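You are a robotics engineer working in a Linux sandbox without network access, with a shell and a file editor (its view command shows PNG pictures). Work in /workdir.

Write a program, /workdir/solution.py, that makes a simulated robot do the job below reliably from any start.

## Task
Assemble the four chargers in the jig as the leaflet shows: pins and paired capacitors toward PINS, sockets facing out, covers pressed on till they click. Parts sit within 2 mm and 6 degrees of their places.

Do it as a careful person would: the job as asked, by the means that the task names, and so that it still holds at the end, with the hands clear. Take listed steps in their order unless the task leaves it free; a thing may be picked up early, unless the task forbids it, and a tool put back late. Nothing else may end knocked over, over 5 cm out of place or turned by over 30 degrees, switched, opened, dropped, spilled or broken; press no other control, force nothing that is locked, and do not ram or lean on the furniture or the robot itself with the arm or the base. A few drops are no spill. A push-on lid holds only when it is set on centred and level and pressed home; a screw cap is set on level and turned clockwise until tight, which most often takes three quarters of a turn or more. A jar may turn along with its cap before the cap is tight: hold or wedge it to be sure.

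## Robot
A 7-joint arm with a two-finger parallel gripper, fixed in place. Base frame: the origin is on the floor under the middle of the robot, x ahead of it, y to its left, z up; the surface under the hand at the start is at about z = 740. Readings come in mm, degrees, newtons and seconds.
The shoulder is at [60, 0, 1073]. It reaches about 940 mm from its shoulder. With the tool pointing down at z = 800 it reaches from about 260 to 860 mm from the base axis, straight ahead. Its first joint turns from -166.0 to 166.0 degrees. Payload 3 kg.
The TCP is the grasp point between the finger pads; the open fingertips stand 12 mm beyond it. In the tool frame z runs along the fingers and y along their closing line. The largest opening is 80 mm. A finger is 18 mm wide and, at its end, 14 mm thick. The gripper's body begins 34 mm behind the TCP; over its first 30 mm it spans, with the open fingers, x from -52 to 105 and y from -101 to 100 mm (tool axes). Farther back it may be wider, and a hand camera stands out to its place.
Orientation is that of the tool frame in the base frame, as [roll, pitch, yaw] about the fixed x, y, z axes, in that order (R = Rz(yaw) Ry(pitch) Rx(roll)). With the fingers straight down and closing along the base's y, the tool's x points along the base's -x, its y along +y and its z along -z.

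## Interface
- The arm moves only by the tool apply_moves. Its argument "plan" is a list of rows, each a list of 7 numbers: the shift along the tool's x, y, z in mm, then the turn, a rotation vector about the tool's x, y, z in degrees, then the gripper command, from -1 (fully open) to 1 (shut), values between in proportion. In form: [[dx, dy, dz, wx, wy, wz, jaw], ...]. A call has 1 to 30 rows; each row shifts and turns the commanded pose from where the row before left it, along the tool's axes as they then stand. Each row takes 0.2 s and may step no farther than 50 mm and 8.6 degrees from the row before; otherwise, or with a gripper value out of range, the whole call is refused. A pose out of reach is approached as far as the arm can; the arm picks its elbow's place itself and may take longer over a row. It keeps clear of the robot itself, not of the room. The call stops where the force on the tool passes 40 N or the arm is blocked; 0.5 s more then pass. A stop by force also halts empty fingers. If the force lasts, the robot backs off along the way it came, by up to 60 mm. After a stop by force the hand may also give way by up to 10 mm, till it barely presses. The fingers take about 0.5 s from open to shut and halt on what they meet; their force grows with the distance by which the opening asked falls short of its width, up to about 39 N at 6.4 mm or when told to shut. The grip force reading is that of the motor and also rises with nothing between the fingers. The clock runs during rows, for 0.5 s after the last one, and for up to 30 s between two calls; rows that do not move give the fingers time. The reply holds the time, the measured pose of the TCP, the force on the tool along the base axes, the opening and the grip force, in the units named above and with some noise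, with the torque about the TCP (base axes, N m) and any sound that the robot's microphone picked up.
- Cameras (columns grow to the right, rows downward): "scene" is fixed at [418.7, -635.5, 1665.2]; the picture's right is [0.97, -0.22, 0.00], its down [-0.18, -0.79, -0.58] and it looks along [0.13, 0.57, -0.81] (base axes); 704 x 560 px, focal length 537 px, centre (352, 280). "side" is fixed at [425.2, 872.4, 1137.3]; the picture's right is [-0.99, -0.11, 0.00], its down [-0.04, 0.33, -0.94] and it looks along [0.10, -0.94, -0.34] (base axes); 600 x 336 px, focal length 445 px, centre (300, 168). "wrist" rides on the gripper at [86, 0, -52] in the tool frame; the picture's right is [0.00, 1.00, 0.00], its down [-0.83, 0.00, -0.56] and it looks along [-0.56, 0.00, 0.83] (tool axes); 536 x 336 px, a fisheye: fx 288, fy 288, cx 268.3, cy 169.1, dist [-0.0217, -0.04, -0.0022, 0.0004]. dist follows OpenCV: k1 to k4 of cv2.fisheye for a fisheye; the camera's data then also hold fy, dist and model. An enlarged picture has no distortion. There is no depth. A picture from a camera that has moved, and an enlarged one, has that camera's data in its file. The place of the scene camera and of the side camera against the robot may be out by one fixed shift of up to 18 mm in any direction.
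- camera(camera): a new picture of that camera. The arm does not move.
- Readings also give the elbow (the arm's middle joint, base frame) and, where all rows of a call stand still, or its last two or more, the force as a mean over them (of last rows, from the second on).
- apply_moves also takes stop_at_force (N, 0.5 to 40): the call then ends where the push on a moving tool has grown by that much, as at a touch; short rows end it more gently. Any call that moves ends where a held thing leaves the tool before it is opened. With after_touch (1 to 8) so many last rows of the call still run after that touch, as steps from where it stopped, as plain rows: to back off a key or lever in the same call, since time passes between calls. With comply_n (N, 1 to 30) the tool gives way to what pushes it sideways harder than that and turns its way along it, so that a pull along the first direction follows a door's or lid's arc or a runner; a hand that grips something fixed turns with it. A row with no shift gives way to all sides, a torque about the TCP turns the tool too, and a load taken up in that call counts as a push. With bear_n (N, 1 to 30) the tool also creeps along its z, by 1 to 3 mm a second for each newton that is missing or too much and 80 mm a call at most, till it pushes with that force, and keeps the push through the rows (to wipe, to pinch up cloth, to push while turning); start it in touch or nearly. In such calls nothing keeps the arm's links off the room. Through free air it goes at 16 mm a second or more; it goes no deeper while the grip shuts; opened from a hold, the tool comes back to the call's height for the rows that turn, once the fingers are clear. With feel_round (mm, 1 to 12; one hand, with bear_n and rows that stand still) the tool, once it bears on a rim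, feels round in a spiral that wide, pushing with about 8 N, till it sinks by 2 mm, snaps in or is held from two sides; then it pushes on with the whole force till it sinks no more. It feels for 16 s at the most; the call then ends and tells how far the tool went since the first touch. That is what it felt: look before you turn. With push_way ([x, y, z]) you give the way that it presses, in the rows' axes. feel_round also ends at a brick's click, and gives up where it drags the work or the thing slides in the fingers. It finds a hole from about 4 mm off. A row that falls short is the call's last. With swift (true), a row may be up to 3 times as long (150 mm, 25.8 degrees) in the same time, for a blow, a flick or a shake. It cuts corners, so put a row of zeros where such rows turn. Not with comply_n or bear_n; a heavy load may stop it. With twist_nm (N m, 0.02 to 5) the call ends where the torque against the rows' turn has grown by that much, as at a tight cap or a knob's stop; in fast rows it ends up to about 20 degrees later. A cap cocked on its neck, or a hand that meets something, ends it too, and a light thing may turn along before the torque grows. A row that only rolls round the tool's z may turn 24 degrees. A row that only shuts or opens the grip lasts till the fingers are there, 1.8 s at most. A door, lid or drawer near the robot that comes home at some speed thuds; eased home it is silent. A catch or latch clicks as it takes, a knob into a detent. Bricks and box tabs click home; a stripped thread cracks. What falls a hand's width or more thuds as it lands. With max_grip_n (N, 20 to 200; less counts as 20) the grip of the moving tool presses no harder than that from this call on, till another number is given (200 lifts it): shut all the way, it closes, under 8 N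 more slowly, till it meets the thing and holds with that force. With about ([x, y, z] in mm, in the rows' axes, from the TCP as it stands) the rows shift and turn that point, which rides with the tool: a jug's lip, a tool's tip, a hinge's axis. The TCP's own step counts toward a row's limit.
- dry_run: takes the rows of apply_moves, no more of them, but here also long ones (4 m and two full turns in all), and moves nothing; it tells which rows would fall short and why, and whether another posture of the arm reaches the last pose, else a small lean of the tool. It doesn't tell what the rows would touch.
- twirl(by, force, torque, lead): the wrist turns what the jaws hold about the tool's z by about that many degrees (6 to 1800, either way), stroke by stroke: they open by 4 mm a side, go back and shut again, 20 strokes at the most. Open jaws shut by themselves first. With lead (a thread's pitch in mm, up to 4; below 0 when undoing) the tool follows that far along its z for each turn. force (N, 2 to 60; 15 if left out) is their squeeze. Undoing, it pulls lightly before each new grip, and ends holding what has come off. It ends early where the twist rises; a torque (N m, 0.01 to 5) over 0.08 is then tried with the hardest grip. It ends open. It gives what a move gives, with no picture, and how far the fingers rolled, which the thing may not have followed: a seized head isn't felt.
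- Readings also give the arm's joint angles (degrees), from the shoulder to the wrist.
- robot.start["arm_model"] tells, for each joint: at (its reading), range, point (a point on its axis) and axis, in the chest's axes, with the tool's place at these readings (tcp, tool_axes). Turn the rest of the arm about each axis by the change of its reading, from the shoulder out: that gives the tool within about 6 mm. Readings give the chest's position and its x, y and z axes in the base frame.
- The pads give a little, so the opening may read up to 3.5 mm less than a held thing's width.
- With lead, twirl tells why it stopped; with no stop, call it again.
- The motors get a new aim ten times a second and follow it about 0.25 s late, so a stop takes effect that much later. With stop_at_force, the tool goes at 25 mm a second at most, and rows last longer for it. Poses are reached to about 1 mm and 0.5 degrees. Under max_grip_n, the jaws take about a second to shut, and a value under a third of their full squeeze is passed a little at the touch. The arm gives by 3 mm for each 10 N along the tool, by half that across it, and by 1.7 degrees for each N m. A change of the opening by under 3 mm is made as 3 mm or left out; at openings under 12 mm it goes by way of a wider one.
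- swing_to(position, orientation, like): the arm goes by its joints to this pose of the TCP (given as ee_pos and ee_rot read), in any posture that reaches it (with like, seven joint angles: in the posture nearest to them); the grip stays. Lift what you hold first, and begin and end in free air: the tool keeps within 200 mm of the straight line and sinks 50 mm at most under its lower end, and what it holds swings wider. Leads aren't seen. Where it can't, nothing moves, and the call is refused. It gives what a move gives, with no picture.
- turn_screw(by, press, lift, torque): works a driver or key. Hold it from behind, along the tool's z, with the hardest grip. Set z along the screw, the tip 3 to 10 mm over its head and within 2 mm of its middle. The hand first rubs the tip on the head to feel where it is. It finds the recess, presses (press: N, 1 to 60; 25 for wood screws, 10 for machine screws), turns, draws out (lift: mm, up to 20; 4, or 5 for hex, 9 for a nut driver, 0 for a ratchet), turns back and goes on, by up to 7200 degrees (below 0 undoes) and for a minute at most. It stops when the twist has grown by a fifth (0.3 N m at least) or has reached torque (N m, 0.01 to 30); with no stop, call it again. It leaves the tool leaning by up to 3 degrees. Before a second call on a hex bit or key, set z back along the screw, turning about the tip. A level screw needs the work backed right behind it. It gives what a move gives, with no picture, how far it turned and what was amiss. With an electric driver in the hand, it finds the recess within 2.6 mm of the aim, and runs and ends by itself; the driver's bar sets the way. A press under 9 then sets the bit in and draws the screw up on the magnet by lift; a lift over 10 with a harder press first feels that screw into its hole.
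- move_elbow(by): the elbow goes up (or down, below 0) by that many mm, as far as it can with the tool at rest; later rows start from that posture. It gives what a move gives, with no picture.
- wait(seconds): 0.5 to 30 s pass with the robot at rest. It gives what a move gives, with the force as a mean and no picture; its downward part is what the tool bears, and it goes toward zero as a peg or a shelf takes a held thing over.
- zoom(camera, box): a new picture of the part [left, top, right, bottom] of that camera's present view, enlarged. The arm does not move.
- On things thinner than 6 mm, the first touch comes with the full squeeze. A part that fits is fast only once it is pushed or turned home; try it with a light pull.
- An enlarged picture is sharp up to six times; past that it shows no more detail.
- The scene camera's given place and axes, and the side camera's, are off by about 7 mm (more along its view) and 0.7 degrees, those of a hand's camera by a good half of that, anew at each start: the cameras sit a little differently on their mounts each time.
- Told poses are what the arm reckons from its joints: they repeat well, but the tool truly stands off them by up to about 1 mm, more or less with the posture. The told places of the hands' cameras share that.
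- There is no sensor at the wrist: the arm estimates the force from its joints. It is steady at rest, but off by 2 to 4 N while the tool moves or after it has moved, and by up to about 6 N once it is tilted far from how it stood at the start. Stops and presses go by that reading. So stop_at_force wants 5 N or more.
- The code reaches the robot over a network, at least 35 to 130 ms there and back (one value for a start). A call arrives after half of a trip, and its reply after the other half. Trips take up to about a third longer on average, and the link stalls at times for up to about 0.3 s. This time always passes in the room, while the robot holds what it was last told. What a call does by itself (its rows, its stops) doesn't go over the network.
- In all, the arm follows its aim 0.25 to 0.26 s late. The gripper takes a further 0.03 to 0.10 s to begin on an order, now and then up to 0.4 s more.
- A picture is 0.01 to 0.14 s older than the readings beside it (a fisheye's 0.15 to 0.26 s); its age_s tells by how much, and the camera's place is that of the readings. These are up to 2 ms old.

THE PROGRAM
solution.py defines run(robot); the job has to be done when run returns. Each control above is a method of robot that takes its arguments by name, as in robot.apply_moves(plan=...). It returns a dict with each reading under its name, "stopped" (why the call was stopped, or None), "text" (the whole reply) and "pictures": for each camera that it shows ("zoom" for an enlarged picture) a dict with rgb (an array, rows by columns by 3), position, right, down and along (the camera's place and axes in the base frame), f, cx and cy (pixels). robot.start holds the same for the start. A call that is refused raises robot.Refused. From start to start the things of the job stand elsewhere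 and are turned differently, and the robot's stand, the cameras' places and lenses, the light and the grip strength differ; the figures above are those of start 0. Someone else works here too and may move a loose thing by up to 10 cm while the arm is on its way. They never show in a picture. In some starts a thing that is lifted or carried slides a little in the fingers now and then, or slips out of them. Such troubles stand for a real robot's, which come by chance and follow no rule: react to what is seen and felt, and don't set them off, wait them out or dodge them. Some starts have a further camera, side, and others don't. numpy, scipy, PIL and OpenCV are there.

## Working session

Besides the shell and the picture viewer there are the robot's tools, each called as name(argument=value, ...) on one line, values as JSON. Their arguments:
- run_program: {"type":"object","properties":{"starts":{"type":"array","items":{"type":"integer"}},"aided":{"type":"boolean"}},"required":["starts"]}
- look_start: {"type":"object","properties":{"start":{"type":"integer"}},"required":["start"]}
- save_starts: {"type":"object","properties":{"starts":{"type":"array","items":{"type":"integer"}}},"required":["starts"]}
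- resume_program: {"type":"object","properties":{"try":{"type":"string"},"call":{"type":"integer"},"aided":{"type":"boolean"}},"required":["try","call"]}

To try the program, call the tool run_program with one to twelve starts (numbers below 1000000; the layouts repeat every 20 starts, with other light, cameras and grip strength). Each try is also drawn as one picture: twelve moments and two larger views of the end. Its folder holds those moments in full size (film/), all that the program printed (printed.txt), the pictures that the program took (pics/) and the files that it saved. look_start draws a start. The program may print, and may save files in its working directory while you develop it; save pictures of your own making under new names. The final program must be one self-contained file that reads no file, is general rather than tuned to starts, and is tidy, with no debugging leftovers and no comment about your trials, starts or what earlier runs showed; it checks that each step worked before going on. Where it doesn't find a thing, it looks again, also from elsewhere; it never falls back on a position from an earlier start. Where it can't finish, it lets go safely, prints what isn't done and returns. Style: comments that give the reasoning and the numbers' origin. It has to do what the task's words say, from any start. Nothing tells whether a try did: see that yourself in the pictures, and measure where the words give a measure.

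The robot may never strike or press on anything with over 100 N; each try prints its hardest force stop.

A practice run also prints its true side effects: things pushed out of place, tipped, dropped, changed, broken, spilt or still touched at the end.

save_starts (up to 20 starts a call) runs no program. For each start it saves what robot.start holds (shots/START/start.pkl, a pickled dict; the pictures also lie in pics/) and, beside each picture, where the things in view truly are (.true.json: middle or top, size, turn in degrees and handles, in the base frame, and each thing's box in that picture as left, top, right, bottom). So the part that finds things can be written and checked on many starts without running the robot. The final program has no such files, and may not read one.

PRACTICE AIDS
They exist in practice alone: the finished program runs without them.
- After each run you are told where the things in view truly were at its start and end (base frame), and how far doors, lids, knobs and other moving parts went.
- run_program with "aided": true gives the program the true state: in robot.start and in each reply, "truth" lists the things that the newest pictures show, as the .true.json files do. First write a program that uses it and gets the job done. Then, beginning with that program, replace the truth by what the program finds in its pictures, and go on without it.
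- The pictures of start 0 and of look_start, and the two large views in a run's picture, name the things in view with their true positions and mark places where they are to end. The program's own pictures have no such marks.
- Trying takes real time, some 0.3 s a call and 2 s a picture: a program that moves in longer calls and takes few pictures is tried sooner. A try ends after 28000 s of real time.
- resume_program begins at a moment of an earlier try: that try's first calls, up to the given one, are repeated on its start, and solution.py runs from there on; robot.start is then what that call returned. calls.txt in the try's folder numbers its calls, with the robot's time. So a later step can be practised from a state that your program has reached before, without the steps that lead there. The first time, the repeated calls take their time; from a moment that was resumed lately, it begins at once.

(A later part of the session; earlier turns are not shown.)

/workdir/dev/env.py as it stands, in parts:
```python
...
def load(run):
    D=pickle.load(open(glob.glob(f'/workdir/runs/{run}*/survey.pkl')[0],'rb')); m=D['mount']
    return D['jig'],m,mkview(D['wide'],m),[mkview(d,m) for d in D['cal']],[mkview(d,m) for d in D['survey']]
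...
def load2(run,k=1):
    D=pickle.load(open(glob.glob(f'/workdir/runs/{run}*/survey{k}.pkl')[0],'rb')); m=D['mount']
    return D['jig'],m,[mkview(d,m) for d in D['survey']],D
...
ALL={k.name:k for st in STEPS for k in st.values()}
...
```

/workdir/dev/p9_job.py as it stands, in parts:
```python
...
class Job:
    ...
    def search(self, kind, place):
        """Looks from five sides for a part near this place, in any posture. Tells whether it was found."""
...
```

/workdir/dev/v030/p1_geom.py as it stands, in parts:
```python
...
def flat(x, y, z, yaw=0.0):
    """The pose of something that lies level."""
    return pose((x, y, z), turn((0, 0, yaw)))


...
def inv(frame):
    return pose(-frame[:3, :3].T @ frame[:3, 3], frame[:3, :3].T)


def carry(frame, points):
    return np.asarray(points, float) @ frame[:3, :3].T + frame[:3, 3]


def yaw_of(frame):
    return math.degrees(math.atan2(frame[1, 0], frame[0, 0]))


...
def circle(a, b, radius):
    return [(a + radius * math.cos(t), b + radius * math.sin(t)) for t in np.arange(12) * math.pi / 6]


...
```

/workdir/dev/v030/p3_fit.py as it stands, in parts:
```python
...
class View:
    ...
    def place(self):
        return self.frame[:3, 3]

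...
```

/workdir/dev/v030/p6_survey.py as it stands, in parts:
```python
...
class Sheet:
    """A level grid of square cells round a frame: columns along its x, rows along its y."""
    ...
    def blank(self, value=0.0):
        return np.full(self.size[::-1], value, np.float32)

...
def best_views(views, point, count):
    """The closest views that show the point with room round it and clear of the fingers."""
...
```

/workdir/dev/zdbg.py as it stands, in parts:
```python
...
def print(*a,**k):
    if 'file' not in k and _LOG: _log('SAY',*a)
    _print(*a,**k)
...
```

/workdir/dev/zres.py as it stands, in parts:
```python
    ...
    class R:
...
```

View /workdir/runs/037_start163/film.png

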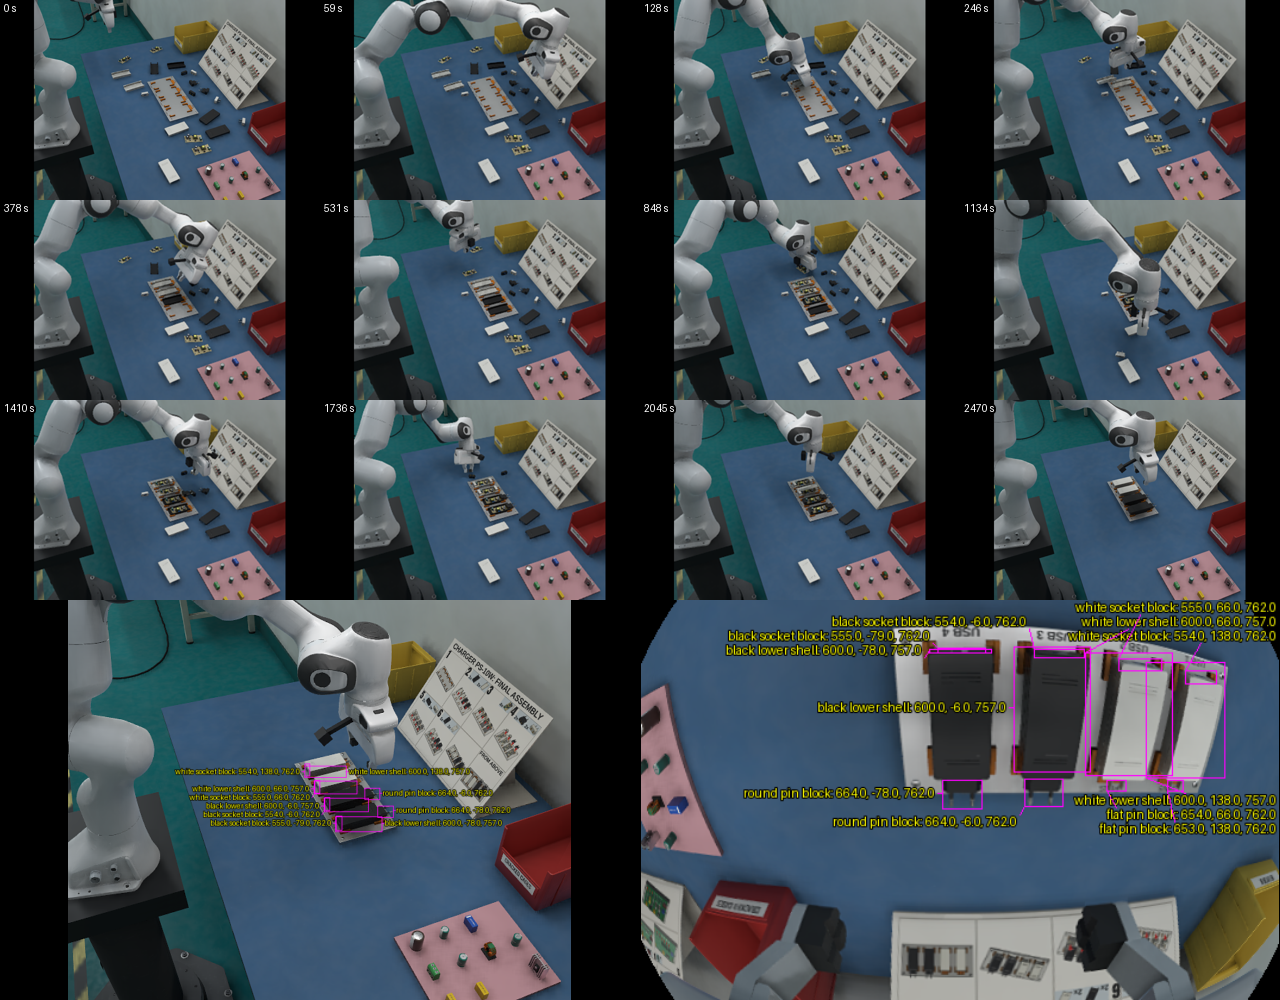

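```bash
cd /workdir/dev; mkdir -p v037; cp p[1-9]_*.py v037/; cat p3_fit.py p5_calib.py
```

```text
# ---------------------------------------------------------------------------
# Pictures, and fitting a shape's edges to them
# ---------------------------------------------------------------------------

class View:
    """An enlarged (so undistorted) picture with the pose of its camera."""

    def __init__(self, picture, mount, hand):
        self.rgb = np.ascontiguousarray(picture["rgb"])
        self.hand = hand                                                  # the fingers, which hide things
        self.f = picture["f"]
        self.centre = np.array([picture["cx"], picture["cy"]]) - 0.5      # as an array index
        u, _, v = np.linalg.svd(np.column_stack([picture[k] for k in ("right", "down", "along")]))
        self.told = pose(picture["position"], u @ v)
        self.frame = self.told @ mount
        self.soft = cv2.GaussianBlur(self.rgb.astype(np.float32), (0, 0), 0.8)

    @property
    def place(self):
        return self.frame[:3, 3]

    def project(self, points):
        local = carry(inv(self.frame), points)
        return self.centre + self.f * local[..., :2] / np.maximum(local[..., 2:], 1e-3)

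    def rays(self, pixels):
        xy = (np.asarray(pixels, float) - self.centre) / self.f
        return unit(np.concatenate([xy, np.ones_like(xy[..., :1])], axis=-1) @ self.frame[:3, :3].T)

    def on_level(self, pixels, z):
        rays = self.rays(pixels)
        return self.place + rays * (z - self.place[2]) / np.minimum(rays[..., 2:], -1e-3)

    def holds(self, pixels, margin=2):
        size = np.array(self.rgb.shape[1::-1])
        return ((pixels > margin) & (pixels < size - 1 - margin)).all(axis=-1)

    def pick(self, image, pixels):
        """The image's values at a two-dimensional array of pixels."""
        return cv2.remap(image, pixels.astype(np.float32), None, cv2.INTER_LINEAR, borderMode=cv2.BORDER_REPLICATE)

    def grain(self, point):
        """Millimetres to a pixel at this point."""
        return carry(inv(self.frame), point)[2] / self.f


def contrast(eye, points, across, gap, bodies, ground):
    """Casts a ray this gap to either side of each point.

    Gives the nearer hit's distance, whether depth, slope or material changes there, and the colour step.
    """
    (d0, n0, t0), (d1, n1, t1) = [cast(bodies, eye, unit(points + s * across - eye)) for s in (-gap, gap)]
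    t0[np.isinf(d0)], t1[np.isinf(d1)] = ground, ground
    d0, d1 = np.minimum(d0, 1e4), np.minimum(d1, 1e4)
    step, nearer = np.nan_to_num(t1 - t0), np.minimum(d0, d1)
    coloured = np.linalg.norm(step, axis=1) > 45
    changes = coloured | (abs(d0 - d1) > 1.25 + 3 * gap) | ((n0 * n1).sum(1) < 0.8)
    return nearer, changes & (nearer < 1e4), unit(step) * coloured[:, None]


def visible_edges(eye, points, along, bodies, ground):
    """Which of these edge points show from the eye, the direction across each, and its colour step."""
    distance = np.linalg.norm(points - eye, axis=1)
    across = np.cross(along, unit(points - eye))
    oblique = np.linalg.norm(across, axis=1) > 0.3
    nearer, changes, step = contrast(eye, points, unit(across), 0.08, bodies, ground)
    return oblique & changes & (abs(nearer - distance) < 0.6), unit(across), step


class Edges:
    """For each visible edge point of a shape, the strongest colour steps found across it."""

    def __init__(self, view, shape, frame, others, ground, reach):
        self.view = view
        self.grain = grain = view.grain(carry(frame, shape.middle))
        self.spacing = max(1.5, 7 * grain)
        points, along, length = shape.samples(self.spacing)
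        points, along = carry(frame, points), along @ frame[:3, :3].T
        inside = view.holds(view.project(points), 4)
        points, along, length = points[inside], along[inside], length[inside]
        shown, across, step = visible_edges(view.place, points, along, [(shape, frame), view.hand, *others], ground)
        points, along, length, step = points[shown], along[shown], length[shown], step[shown]
        self.points, self.across = points, across[shown]
        self.offset, self.strength = np.zeros((2, len(points), 4))
        if not len(points):
            return
        pace = 0.7 * grain
        offsets = np.arange(-int(reach / pace) - 3, int(reach / pace) + 4) * pace
        line = self.points[:, None] + offsets[:, None] * self.across[:, None]
        sideways = (along * length[:, None])[:, None]
        profile = np.mean([view.pick(view.soft, view.project(line + s * sideways))
                           for s in (-0.36, -0.18, 0, 0.18, 0.36)], axis=0)
        slope = np.gradient(profile, axis=1) / 0.7
        signed = np.maximum(0, np.einsum("nkc,nc->nk", slope, step))
        rise = np.where(step.any(1)[:, None], signed, np.linalg.norm(slope, axis=2))
        before, here, after = rise[:, :-2], rise[:, 1:-1], rise[:, 2:]
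        # Steps between dark faces are small, so each is weighed against the brightness around it.
        peaks = np.where((here > before) & (here >= after), here, 0) * 8 / np.sqrt(profile[:, 1:-1].mean(2) + 4)
        exact = offsets[1:-1] + pace * (after - before) / (2 * np.maximum(2 * here - before - after, 1e-6))
        best = np.argsort(-peaks, axis=1)[:, :4]
        height = np.take_along_axis(peaks, best, 1)
        self.offset = np.where(height > 0, np.take_along_axis(exact, best, 1), 0)
        # Steps under about 4 levels a pixel may be grain or soft shadow; faint neighbours of a strong
        # step count for less.
        self.strength = height ** 2 / (height ** 2 + 16) * np.sqrt(height / (height[:, :1] + 1e-6))

    def slopes(self, frame):
        """How far each point moves across its edge for each of the six changes of nudge() to frame."""
        arm = np.cross(self.points - frame[:3, 3], self.across) * math.pi / 180
        return np.hstack([self.across @ frame[:3, :3], arm @ frame[:3, :3]])


SCATTER = np.random.default_rng(0).normal(size=(1500, 6))


def agreement(miss, strength, width):
    return strength * np.exp(-0.5 * (miss / width) ** 2)


def settle(slopes, offset, strength, change, prior, spread, widths):
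    """Least squares on the nearest steps, with an ever narrower tolerance and a pull to the prior."""
    rows = np.arange(len(slopes))
    for width in widths:
        score = agreement(offset - (slopes @ change)[:, None], strength, width)
        nearest = score.argmax(1)
        # Neighbouring points share their errors, so each counts as if it were 0.5 mm off.
        weight = score[rows, nearest] / 0.5 ** 2
        normal = slopes.T @ (slopes * weight[:, None]) + np.diag(1 / spread ** 2)
        change = np.linalg.solve(normal, slopes.T @ (weight * offset[rows, nearest]) + prior / spread ** 2)
    return change


# support: the share of the expected edges that the pictures show. evidence: the length of those found
# less that of those missed, which lets a shape with more edges win over a plainer one that also fits.
Match = collections.namedtuple("Match", "frame support evidence")

SEEN = 0.42         # a shape at its true pose has 0.5 to 0.9 support, at a wrong one under 0.4


def fit(views, shape, frame, spread, others=(), ground=ANY, pivot=None, wary=False):
    """The pose near frame at which the shape's edges lie best on the pictures' edges.

    spread: how far off frame may be, along and about the axes of pivot, or else its own.
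    wary: edges within 0.9 mm of the other bodies' earn nothing, or an empty slot would pass for its block.
    """
    spread = np.array(spread, float)
    first = pivot = frame if pivot is None else pivot
    riding = inv(pivot) @ frame
    lever = np.r_[1, 1, 1, np.full(3, math.radians(1) * shape.radius * 0.7)]
    for stage in range(3):
        reach = min(7.0, 1.0 + 1.6 * norm(spread * lever)) if stage == 0 else 1.3
        found = [Edges(view, shape, frame, others, ground, reach) for view in views]
        slopes = np.concatenate([e.slopes(pivot) for e in found])
        if len(slopes) < 12:
            return Match(frame, 0.0, 0.0)
        offset = np.concatenate([e.offset for e in found])
        strength = np.concatenate([e.strength for e in found])
        fine = max(0.15, 0.8 * min(e.grain for e in found))
        back = inv(pivot) @ first
        prior = np.r_[back[:3, 3], turn_of(back)]
        starts, width = np.zeros((1, 6)), 2.5 * fine
        if stage == 0:
            # Many starts keep the fit off the wrong one of two parallel edges.
            width = max(width, 0.3 * (spread * lever).max())
            some = slice(None, None, 1 + len(slopes) // 250)
            miss = offset[some][None] - (SCATTER * spread @ slopes[some].T)[..., None]
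            ranks = np.argsort(-agreement(miss, strength[some], width).max(2).sum(1))
            starts = np.vstack([starts, SCATTER[ranks[:10]] * spread])
        ends = [settle(slopes, offset, strength, s, prior, spread, np.geomspace(width, fine, 8)) for s in starts]
        scores = [agreement(offset - (slopes @ e)[:, None], strength, 2 * fine).max(1).mean() for e in ends]
        change = ends[int(np.argmax(scores))]
        pivot = pivot @ nudge(change)
        frame = pivot @ riding
    telling = [~contrast(e.view.place, e.points, e.across, 0.9, others if wary else (), ground)[1] for e in found]
    borne_out = agreement(offset - (slopes @ change)[:, None], strength, 2 * fine).max(1)[np.concatenate(telling)]
    support = borne_out.sum() / max(12, len(borne_out))
    length = sum(t.sum() * e.spacing for t, e in zip(telling, found)) / len(views)
    return Match(frame, float(support), float((support - 0.43) * length))


def sighting(view, jig):
    """The jig as one view has it. The camera may sit 10 mm off, which is 20 between opposite views."""
    best = Match(jig, 0.0, 0.0)
    for x, y in sorted(itertools.product((0, -8, 8, -16, 16), repeat=2), key=norm):
        if best.support < 0.75:
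            match = fit([view], JIG, jig @ flat(x, y, 0), (4, 4, 4, 0.4, 0.4, 0.6), (), BLUE)
            best = max(best, match, key=lambda m: m.support)
    return best.frame


def reconcile(views, jig):
    """Shifts the jig, and the camera on its mount, so that the views roughly agree on where the jig is."""
    sightings = [sighting(view, jig) for view in views]
    # The last rows keep the mount's shift small where the views leave it open, as along the vertical.
    terms = [np.hstack([np.eye(3), -view.told[:3, :3]]) for view in views] + [0.2 * np.eye(6)[3:]]
    shifts = np.linalg.lstsq(np.vstack(terms), np.r_[np.ravel([s[:3, 3] for s in sightings]), 0, 0, 0], rcond=None)[0]
    for view in views:
        view.frame = view.told @ pose(shifts[3:])
    return flat(*shifts[:3], yaw_of(jig) + np.mean([yaw_of(inv(jig) @ s) for s in sightings]))


def calibrate(views, jig, rise):
    """Finds the jig's pose and the camera's seat on its mount from views of the jig from all round.

    rise: how far off the jig's height may be.
    """
    mount = inv(views[0].told) @ views[0].frame
    for reach in (4.0, 2.5, 1.2, 1.2):
        found = [Edges(view, JIG, jig, (), BLUE, reach) for view in views]
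        # Unknowns: the jig, the mount, and a small shift per view for the arm's own error.
        slopes = [np.hstack([e.slopes(jig), -e.slopes(e.view.frame)]
                            + [e.slopes(jig)[:, [0, 1, 5]] * (e is other) for other in found]) for e in found]
        spread = np.r_[5, 5, rise, 1e-4, 1e-4, 2, 4, 4, 4, 0.5, 0.5, 0.5, np.tile((0.1, 0.1, 0.04), len(views))]
        prior = np.zeros(len(spread))
        prior[6:12] = -np.r_[mount[:3, 3], turn_of(mount)]
        change = settle(np.concatenate(slopes), np.concatenate([e.offset for e in found]),
                        np.concatenate([e.strength for e in found]), np.zeros(len(spread)), prior, spread,
                        np.geomspace(reach / 2, reach / 5, 6))
        jig, mount = jig @ nudge(change[:6]), mount @ nudge(change[6:12])
        for view in views:
            view.frame = view.told @ mount
    return jig, mount, float(np.mean([agreement(e.offset, e.strength, 0.7).max(1).mean() for e in found]))
```

```bash
cd /workdir/dev; cat p6_survey.py; ./build.sh p[1-9]_*.py; python3 -m pyflakes ../solution.py 2>&1 | head; awk 'length>120{print FILENAME": "FNR": "length}' p[1-9]_*.py
```

```text
# ---------------------------------------------------------------------------
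# Finding things on the table
# ---------------------------------------------------------------------------

class Sheet:
    """A level grid of square cells round a frame: columns along its x, rows along its y."""

    def __init__(self, frame, low, high, cell):
        self.frame, self.cell = frame @ flat(*low, 0), cell
        self.size = tuple(int((b - a) / cell) + 1 for a, b in zip(low, high))

    def blank(self, value=0.0):
        return np.full(self.size[::-1], value, np.float32)

    def cells(self, points):
        return carry(inv(self.frame), points)[..., :2] / self.cell

    def place(self, cell):
        return carry(self.frame, (cell[0] * self.cell, cell[1] * self.cell, 0))

    def plan(self, *bodies):
        """The outline from above of each solid of these bodies, in cells."""
        return [self.cells(carry(frame, corners)) for shape, frame in bodies for corners in shape.corners]

    def lay(self, view, image, height=0.0):
        """An image of the view as it falls on the grid at this height over it, and 0 where it ends."""
        lens = np.array([[view.f, 0, view.centre[0]], [0, view.f, view.centre[1]], [0, 0, 1]])
        plane = (inv(view.frame) @ raised(self.frame, height))[:3, [0, 1, 3]] * (self.cell, self.cell, 1)
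        return cv2.warpPerspective(image, lens @ plane, self.size, flags=cv2.INTER_LINEAR | cv2.WARP_INVERSE_MAP)


def paint(image, outlines, value=1.0):
    """Fills the convex hull of each set of pixels."""
    for pixels in filter(len, outlines):
        cv2.fillConvexPoly(image, cv2.convexHull(np.round(pixels * 16).astype(np.int32)), value, shift=4)
    return image


def spot_jig(view, level_z):
    """Where the pattern of the jig's orange guides matches a wide view best, and how well (-1 to 1)."""
    redness = (view.soft[..., 0] - view.soft[..., 2]) / (view.soft.sum(2) + 30)
    small = Sheet(np.eye(4), (-81, -171), (93, 171), 3.0)
    pattern = small.blank(-0.6)
    paint(pattern, [small.cells(JIG.corners[-1])], 0.0)
    paint(pattern, [small.cells(corners) for corners in JIG.corners[:-1]], 1.0)
    pattern = cv2.GaussianBlur(pattern, (0, 0), 1)
    best = (-1.0, None)
    middle = view.on_level(np.array(view.rgb.shape[1::-1]) / 2, level_z)
    for yaw in range(0, 360, 2):
        sheet = Sheet(flat(*middle, yaw), (-540, -540), (540, 540), 3.0)
        laid = cv2.GaussianBlur(sheet.lay(view, redness, 3), (0, 0), 1)
        laid[::2] += 0.02                   # faint stripes, or the match would be undefined on blank ground
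        _, score, _, corner = cv2.minMaxLoc(cv2.matchTemplate(laid, pattern, cv2.TM_CCOEFF_NORMED))
        if score > best[0]:
            best = score, flat(*sheet.place(corner), yaw) @ inv(small.frame)
    return best


def table_colour(views, jig):
    """The middling colour of a band round the jig, most of which is bare table."""
    band = carry(jig, [(x, y, -PLATE) for x in range(-160, 171, 10) for y in range(-250, 251, 10)
                       if abs(x) > 100 or abs(y) > 180])
    pixels = [view.project(band) for view in views]
    return np.median(np.vstack([v.pick(v.soft, p[None])[0][v.holds(p)] for v, p in zip(views, pixels)]), axis=0)


# Images of 0 and 1: not hidden by the fingers; covered by a thing; bare table; white; the pink pad.
Masks = collections.namedtuple("Masks", "seen thing bare white pink")


def masks(view, table):
    """Sorts a view's pixels by their colour against the table's, which takes out the light and the camera."""
    red, green, blue = np.moveaxis(view.soft / table, 2, 0).astype(np.float32) + 1e-3
    warmth = red / blue
    # White, black and card are all greyer than the blue table, by 1.5 and more. Upright black faces
    # mirror its blue, but are half as bright as the table beside them, while shadows are soft.
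    plain = ((abs(warmth - 1) < 0.2) & (blue > 0.4)).astype(np.float32)
    beside = cv2.blur(plain * blue, (61, 61)) / (cv2.blur(plain, (61, 61)) + 1e-3)
    thing = ((warmth > 1.3) | (blue < 0.65 * beside) | (blue < 0.25)).astype(np.uint8)
    gaps, _ = ndimage.label(thing == 0)
    thing[np.bincount(gaps.ravel())[gaps] < 400] = 1            # blue ports and capacitors
    # Of the pale things, white has 1.45 times as much red as green and the pad 1.9 times.
    pale = (warmth > 1.5) & (warmth < 3) & (blue > 0.7)
    shape, tool = view.hand
    seen = paint(np.ones_like(plain), [view.project(carry(tool, np.vstack(shape.corners)))], 0.0)
    seen = cv2.erode(seen, np.ones((9, 9)))
    return Masks(seen, seen * thing, seen * (1 - thing) * (warmth > 0.75),
                 seen * pale * (red < 1.67 * green), seen * pale * (red > 1.67 * green))


def likely_places(sheet, covered, shape, rest):
    """Poses at which the shape's plan is covered and a band round it is bare, each with its score."""
    reach = 2 * int(shape.radius / 2 + 5)
    small = Sheet(np.eye(4), (-reach, -reach), (reach, reach), sheet.cell)
    plan = paint(small.blank(), small.plan((shape, rest @ pose(-shape.middle))))
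    centred = pose(-small.place(ndimage.center_of_mass(plan)[::-1]) - carry(rest, shape.middle) * (1, 1, 0)) @ rest
    size = [fft.next_fast_len(n + len(plan)) for n in covered.shape]
    spectrum = fft.rfft2(covered, size)
    best, turned = sheet.blank(-1), sheet.blank()
    for yaw in range(0, 360, 6):
        plan = paint(small.blank(), small.plan((shape, flat(0, 0, 0, yaw) @ centred)))
        band = cv2.dilate(plan, np.ones((7, 7))) - cv2.dilate(plan, np.ones((3, 3)))
        score = fft.irfft2(spectrum * fft.rfft2((plan / plan.sum() - band / band.sum())[::-1, ::-1], size), size)
        score = score[len(plan) // 2:, len(plan) // 2:][:len(best), :best.shape[1]]
        turned[score > best] = yaw
        best = np.maximum(best, score)
    places = []
    while best.max() > 0.55:
        _, score, _, cell = cv2.minMaxLoc(best)
        places.append((score, flat(*sheet.place(cell), yaw_of(sheet.frame) + turned[cell[::-1]]), centred))
        cv2.circle(best, cell, int(0.4 * reach), -1, -1)
    return places


def best_views(views, point, count):
    """The closest views that show the point with room round it and clear of the fingers."""
    def shows(view):
        fingertips = view.project(carry(view.hand[1], (0, 0, FINGERTIP)))
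        pixel = view.project(point)
        return view.holds(pixel, 30) and (abs(pixel[0] - fingertips[0]) > 80 or pixel[1] < fingertips[1] - 50)

    return sorted(filter(shows, views), key=lambda view: norm(view.place - point))[:count]


def port_outward(views, frame):
    """Above 0 if a socket block at this pose shows its blue port toward -x and its gold strips toward +x."""
    total = 0.0
    for view, face in itertools.product(views, (-1, 1)):
        facing = face * unit(carry(inv(frame), view.place))[0]
        if facing > 0.25:
            # On the face: the port's tongue, the two strips, and plain plastic.
            spots = [[(-2, 10), (2, 10), (0, 9), (0, 10.5)], [(-8, 5), (8, 5), (-8, 9), (8, 9)],
                     [(-13, 8), (13, 8), (-13, 5), (13, 5)]]
            colours = view.pick(view.soft, view.project(carry(frame, np.insert(spots, 0, 0, axis=2) + (6.4 * face, 0, 0))))
            tongue, strips, plain = ((colours[..., 2] - colours[..., 0]) / (colours.sum(2) + 20)).mean(1)
            total -= face * facing * (tongue + strips - 2 * plain)
    return total


def right_way_round(kind, views, frame):
    """Edges do not tell a socket block's two faces apart, but their colours do."""
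    return frame @ flat(0, 0, 0, 180) if kind.role == "socket" and port_outward(views, frame) < 0 else frame


class Survey:
    """What views from all round tell about the table: its parts, its bare places, and all else on it."""

    def __init__(self, views, jig, wanted):
        self.views, self.table = views, table_colour(views, jig)
        # The sheet covers what the arm can reach on the jig's side.
        self.sheet = sheet = Sheet(jig @ flat(0, 0, -PLATE), (-330, -700), (480, 700), 2.0)
        self.masks = Masks(*zip(*[masks(view, self.table) for view in views]))
        self.count = self.votes(self.masks.seen, 3) + 1e-3
        # A cell is covered if nearly all views agree; beside a thing, some see the table.
        self.covered = np.clip((self.votes(self.masks.thing, 3) / self.count - 0.6) / 0.3, 0, 1)
        self.parts = self.recognise(collections.Counter(wanted))
        known = cv2.dilate(paint(sheet.blank(), sheet.plan((JIG, jig), *[p.body for p in self.parts])), np.ones((11, 11)))
        self.top = np.maximum(known, self.votes(self.masks.bare, 0)) > 0.5          # where there is table
        # What no view shows counts as taken, but for the strip at the robot's own foot.
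        unseen = (self.count < 0.5) & (np.arange(sheet.size[0]) * sheet.cell > 150)
        other = (self.covered > 0.5) & (known == 0) | unseen
        self.fixtures = self.heights(cv2.morphologyEx(other.astype(np.float32), cv2.MORPH_OPEN, np.ones((3, 3))))

    def strays(self, kind):
        """The places of small things that were not recognised, those nearest in size to this kind first."""
        patches, _ = ndimage.label(self.fixtures > 0)
        size = np.prod((kind.shape.high - kind.shape.low)[:2]) / self.sheet.cell ** 2
        misfits = abs(np.log(np.bincount(patches.ravel())[1:] / size))
        return [self.sheet.place(np.argwhere(patches == n + 1).mean(0)[::-1]) for n in np.argsort(misfits) if misfits[n] < 1.5]

    def explain(self, part):
        """Takes a part that was found later out of the things that stand in the way."""
        plan = cv2.dilate(paint(self.sheet.blank(), self.sheet.plan(part.body)), np.ones((17, 17)))
        patches, _ = ndimage.label(self.fixtures > 0)
        within = np.bincount(patches.ravel(), plan.ravel()) > 0.8 * np.bincount(patches.ravel())
        self.fixtures[within[patches]] = 0

    def votes(self, images, height):
        return sum(self.sheet.lay(view, image, height) for view, image in zip(self.views, images))

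    def heights(self, footprints):
        """How high the things that are not parts may stand."""
        # Each reaches at most to where some view looks past it onto the table or the low pad, and
        # none but the leaflet is taller than the bins' 120 mm.
        clear = [cv2.erode(seen - thing + pink * thing, np.ones((5, 5))) for seen, thing, _, _, pink in zip(*self.masks)]
        heights = self.sheet.blank(124)
        for height in (110, 80, 60, 45, 30, 18):
            heights[self.votes(clear, height) > 0.9] = height
        # The pad's tallest component stands 40 mm high.
        heights[paint(self.sheet.blank(), [self.largest(self.masks.pink, footprints)]) * heights > 45] = 45
        # The leaflet leans back from its foot, rising 1.22 mm for each mm.
        paper = cv2.dilate(paint(self.sheet.blank(), [self.largest(self.masks.white, footprints)]), np.ones((9, 1)))
        rows = paper.any(1)
        foot = ndimage.minimum_filter1d(np.where(rows, paper.argmax(1), paper.shape[1]), 31)
        behind = (np.arange(paper.shape[1]) - foot[:, None]) * self.sheet.cell
        heights = np.where(rows[:, None] & (behind > -6), 1.25 * (behind + 6), heights).astype(np.float32)
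        # At their sides, the bins' rims overhang their feet by 9 mm.
        heights *= footprints
        return np.maximum(heights, cv2.dilate(heights * (heights == 124), np.ones((9, 3))))

    def largest(self, images, footprints):
        """The cells of the largest patch that most views show in this colour, if it is over 10 cm square."""
        patches, _ = ndimage.label((self.votes(images, 3) / self.count > 0.5) * footprints)
        sizes = np.bincount(patches.ravel(), footprints.ravel() * (patches.ravel() > 0))
        return np.argwhere((patches == sizes.argmax()) & (sizes.max() > 2500))[:, ::-1]

    def recognise(self, wanted):
        """Tries each kind wherever its plan matches, and keeps those that the edges bear out best."""
        sheet = self.sheet
        blues = [seen * view.soft[..., 2] / np.float32(self.table[2]) for view, seen in zip(self.views, self.masks.seen)]
        brightness = cv2.blur(self.votes(blues, 12) / (self.votes(self.masks.seen, 12) + 1e-3), (5, 5))
        guesses = [(kind, *place) for kind in wanted for place in likely_places(sheet, self.covered, kind.shape, np.eye(4))]
        tried = []
        for kind, score, spot, centred in guesses:
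            rival = max(s for _, s, other, _ in guesses if norm(other[:2, 3] - spot[:2, 3]) < 20)
            column, row = np.round(sheet.cells(spot[:3, 3])).astype(int)
            near = best_views(self.views, spot[:3, 3], 4)
            if near and score > rival - 0.2 and kind.brightness[0] < brightness[row, column] < kind.brightness[1]:
                for flip in (0, 180) if kind.role in ("board", "pins") else (0,):
                    match = fit(near, kind.shape, spot @ flat(0, 0, 0, flip) @ centred, (2, 2, 1, 0.01, 0.01, 3), (), BLUE)
                    if match.support > 0.45:
                        # A plan that matches 0.1 better is worth 20 mm of edges.
                        tried.append((match.evidence + 200 * score, kind, right_way_round(kind, near, match.frame)))
        parts, taken = [], sheet.blank()
        for _, kind, frame in sorted(tried, key=lambda t: -t[0]):
            plan = paint(sheet.blank(), sheet.plan((kind.shape, frame)))
            if wanted[kind] and (plan * taken).sum() < 0.2 * plan.sum():
                parts.append(Part(kind, frame))
                wanted[kind] -= 1
                taken += plan
        return parts


python3.13: No module named pyflakes
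p2_models.py: 72: 122
p4_arm.py: 149: 124
p6_survey.py: 134: 123
p6_survey.py: 157: 122
p6_survey.py: 169: 127
p6_survey.py: 185: 121
p6_survey.py: 210: 121
p6_survey.py: 212: 124
p6_survey.py: 220: 123
p7_plan.py: 51: 125
p7_plan.py: 201: 134
p7_plan.py: 253: 123
p7_plan.py: 264: 129
p8_hunt.py: 98: 121
p8_hunt.py: 116: 126
p8_hunt.py: 140: 122
p9_job.py: 36: 122
p9_job.py: 104: 124
p9_job.py: 250: 121
```

```bash
cd /workdir/dev; cat > t27.py <<'E'
from th import *
import re
pts=[]
seen={}
for f in sorted(glob.glob('/workdir/runs/0[2-3]*/survey1.pkl')):
    n=int(re.search(r'start(\d+)',f).group(1))%20
    seen[n]=f
print(sorted(seen))
for n,f in seen.items():
    D=pickle.load(open(f,'rb')); jig=D['jig']; b=math.degrees(math.atan2(jig[1,3],jig[0,3]-60)); R=inv(flat(60,0,0,b))
    print(n,'jig r %.0f bearing %.0f rel yaw %.0f'%(math.hypot(jig[1,3],jig[0,3]-60),b,yaw_of(jig)-b),len(D['loose']))
    for k,F in D['loose']: pts.append(carry(R@F,ALL[k].shape.middle))
pts=np.array(pts)
jig,m,S,D=load2('030_start140'); b=math.degrees(math.atan2(jig[1,3],jig[0,3]-60)); sheet=Sheet(flat(60,0,740,b),(-100,-900),(1100,900),2.0)
cnt=sheet.blank()
for r in range(0,cnt.shape[0],5):
    for c in range(0,cnt.shape[1],5):
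        cnt[r:r+5,c:c+5]=len(best_views(S,sheet.place((c,r)),4))
im=cv2.cvtColor((cnt*50).astype(np.uint8),cv2.COLOR_GRAY2BGR)
for p in pts: cv2.circle(im,(int((p[0]+100)/2),int((p[1]+900)/2)),3,(0,0,255),-1)
cv2.circle(im,(50,450),438,(0,255,0),1)
cv2.imwrite('/workdir/pics/a.png',np.rot90(im))
E
python3 t27.py
```

```text
[0, 1, 2, 3, 4, 5, 6, 7, 8, 9, 10, 11, 12, 13, 14, 15, 16, 17, 18, 19]
0 jig r 545 bearing -7 rel yaw 7 20
1 jig r 553 bearing -13 rel yaw 12 20
3 jig r 541 bearing 3 rel yaw -3 20
6 jig r 545 bearing -7 rel yaw 7 20
7 jig r 608 bearing 42 rel yaw 2 20
9 jig r 544 bearing -7 rel yaw 7 20
10 jig r 540 bearing -2 rel yaw 2 20
12 jig r 545 bearing -7 rel yaw 7 20
4 jig r 566 bearing -17 rel yaw 17 20
5 jig r 540 bearing -2 rel yaw 2 20
8 jig r 553 bearing -12 rel yaw 13 20
2 jig r 554 bearing -12 rel yaw 13 20
11 jig r 561 bearing -51 rel yaw 6 20
13 jig r 544 bearing -7 rel yaw 7 20
15 jig r 566 bearing -17 rel yaw 18 20
16 jig r 540 bearing -2 rel yaw 2 20
17 jig r 554 bearing -12 rel yaw 12 20
18 jig r 554 bearing -13 rel yaw 13 20
14 jig r 608 bearing 47 rel yaw -2 20
19 jig r 613 bearing 38 rel yaw 7 1
```

View /workdir/pics/a.png

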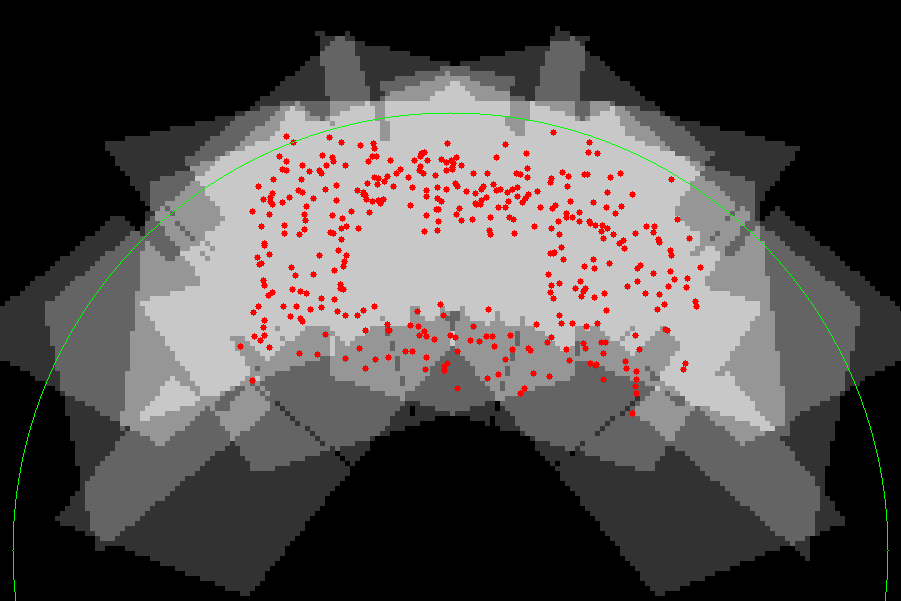

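```bash
cd /workdir/dev; cat ed.py; cat > unused.py <<'E'
import ast,re,collections
src=open('/workdir/solution.py').read(); T=ast.parse(src)
loads=collections.Counter(n.id for n in ast.walk(T) if isinstance(n,ast.Name) and isinstance(n.ctx,ast.Load))
attrs=collections.Counter(n.attr for n in ast.walk(T) if isinstance(n,ast.Attribute) and isinstance(n.ctx,ast.Load))
for n in ast.walk(T):
    if isinstance(n,(ast.FunctionDef,ast.ClassDef)) and not loads[n.name] and not attrs[n.name]: print('unused def',n.name)
    if isinstance(n,ast.Attribute) and isinstance(n.ctx,ast.Store) and not attrs[n.attr]: print('unused attr',n.attr)
    if isinstance(n,(ast.Import,ast.ImportFrom)):
        for a in n.names:
            if not loads[a.asname or a.name]: print('unused import',a.name)
    if isinstance(n,ast.FunctionDef):
        L={m.id for m in ast.walk(n) if isinstance(m,ast.Name) and isinstance(m.ctx,ast.Load)}
        S={m.id for m in ast.walk(n) if isinstance(m,ast.Name) and isinstance(m.ctx,ast.Store)}|{a.arg for a in n.args.args}
        if S-L-{'_','self'}: print(n.name,'unused local',S-L-{'_','self'})
for n in T.body:
    if isinstance(n,ast.Assign):
        for m in ast.walk(n):
            if isinstance(m,ast.Name) and isinstance(m.ctx,ast.Store) and not loads[m.id] and not attrs[m.id]: print('unused global',m.id)
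for i,l in enumerate(src.splitlines(),1):
    if len(l)>120: print('long',i,l)
E
python3 unused.py
```

```text
def sub(f,old,new):
    s=open(f).read(); assert s.count(old)==1,(f,old,s.count(old)); open(f,'w').write(s.replace(old,new))
def between(f,a,b,new):
    s=open(f).read(); i=s.index(a); j=s.index(b,i) if b else len(s); open(f,'w').write(s[:i]+new+s[j:])
unused def run
unused def __init__
unused def __init__
unused def __init__
unused def __init__
unused def __init__
unused def __init__
unused def __init__
unused def __init__
unused def __init__
unused def __init__
unused def __init__
unused def __init__
unused attr solids
long 294     return [box(ANY, -37, 37, -18, 18, 2.9, 6.5), box(ANY, -14, 2, -17, -13, 6, 10.5), box(ANY, -33, -25, -2, 2, 6, 10.5),
long 740             aim = pose(aim[:3, 3] + 0.6 * shift * (abs(shift) > 0.2), turn(0.6 * twist * (abs(twist) > 0.15)) @ aim[:3, :3])
long 953             colours = view.pick(view.soft, view.project(carry(frame, np.insert(spots, 0, 0, axis=2) + (6.4 * face, 0, 0))))
long 976         known = cv2.dilate(paint(sheet.blank(), sheet.plan((JIG, jig), *[p.body for p in self.parts])), np.ones((11, 11)))
long 988         return [self.sheet.place(np.argwhere(patches == n + 1).mean(0)[::-1]) for n in np.argsort(misfits) if misfits[n] < 1.5]
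long 1004         clear = [cv2.erode(seen - thing + pink * thing, np.ones((5, 5))) for seen, thing, _, _, pink in zip(*self.masks)]
long 1029         blues = [seen * view.soft[..., 2] / np.float32(self.table[2]) for view, seen in zip(self.views, self.masks.seen)]
long 1031         guesses = [(kind, *place) for kind in wanted for place in likely_places(sheet, self.covered, kind.shape, np.eye(4))]
long 1039                     match = fit(near, kind.shape, spot @ flat(0, 0, 0, flip) @ centred, (2, 2, 1, 0.01, 0.01, 3), (), BLUE)
long 1103     return arm.strain(tool) + np.interp(ground.gap(np.array([wrist, wrist + 75 * left]) - 65 * UP).min(), (30, 70), (100, 0))
long 1253                 [ground.crowding(backed(tool, by), gap, shifts[n]) for by, gap in ((15, openings), (0, openings), (0, widths[n]))], 0)
long 1305     for lean in sorted({np.where(LEANS[:, 0] <= most, prices, np.inf).argmin() for most in (44, 80, 96)}, key=prices.take):
long 1316                 price += min(awkward(arm, ground, place @ r) + ground.crowding(place @ r, kind.handle.width + 14) for r in again)
long 1495     return (ground.gap(points + leeway * UP) < -leeway).mean() < 0.07 and ground.gap(points - leeway * UP).min() < leeway
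long 1513                 and all(apart(frame, f) > 18 or norm(carry(frame, shape.middle) - carry(f, shape.middle)) > 6 for f in frames)
long 1537     # Turned over, or slid along by the 8.6 mm pitch of a shell's ribs, a part fits nearly as well; so these are compared.
long 1589         return [(shape, frame) for shape, frame in self.bodies(but) if norm(frame[:2, 3] - place[:2]) < shape.radius + 80]
long 1657                 arm.go(arm.lookout(ahead + bearing, distance, self.table + 300, heading, pitch), step=50, opening=0, rest=2)
long 1803         self.held = Part(part.kind, pose((inv(arm.tool) @ grasp.tool)[:3, 3] * (1, 0, 1)) @ inv(grasp.tool) @ part.frame)
```

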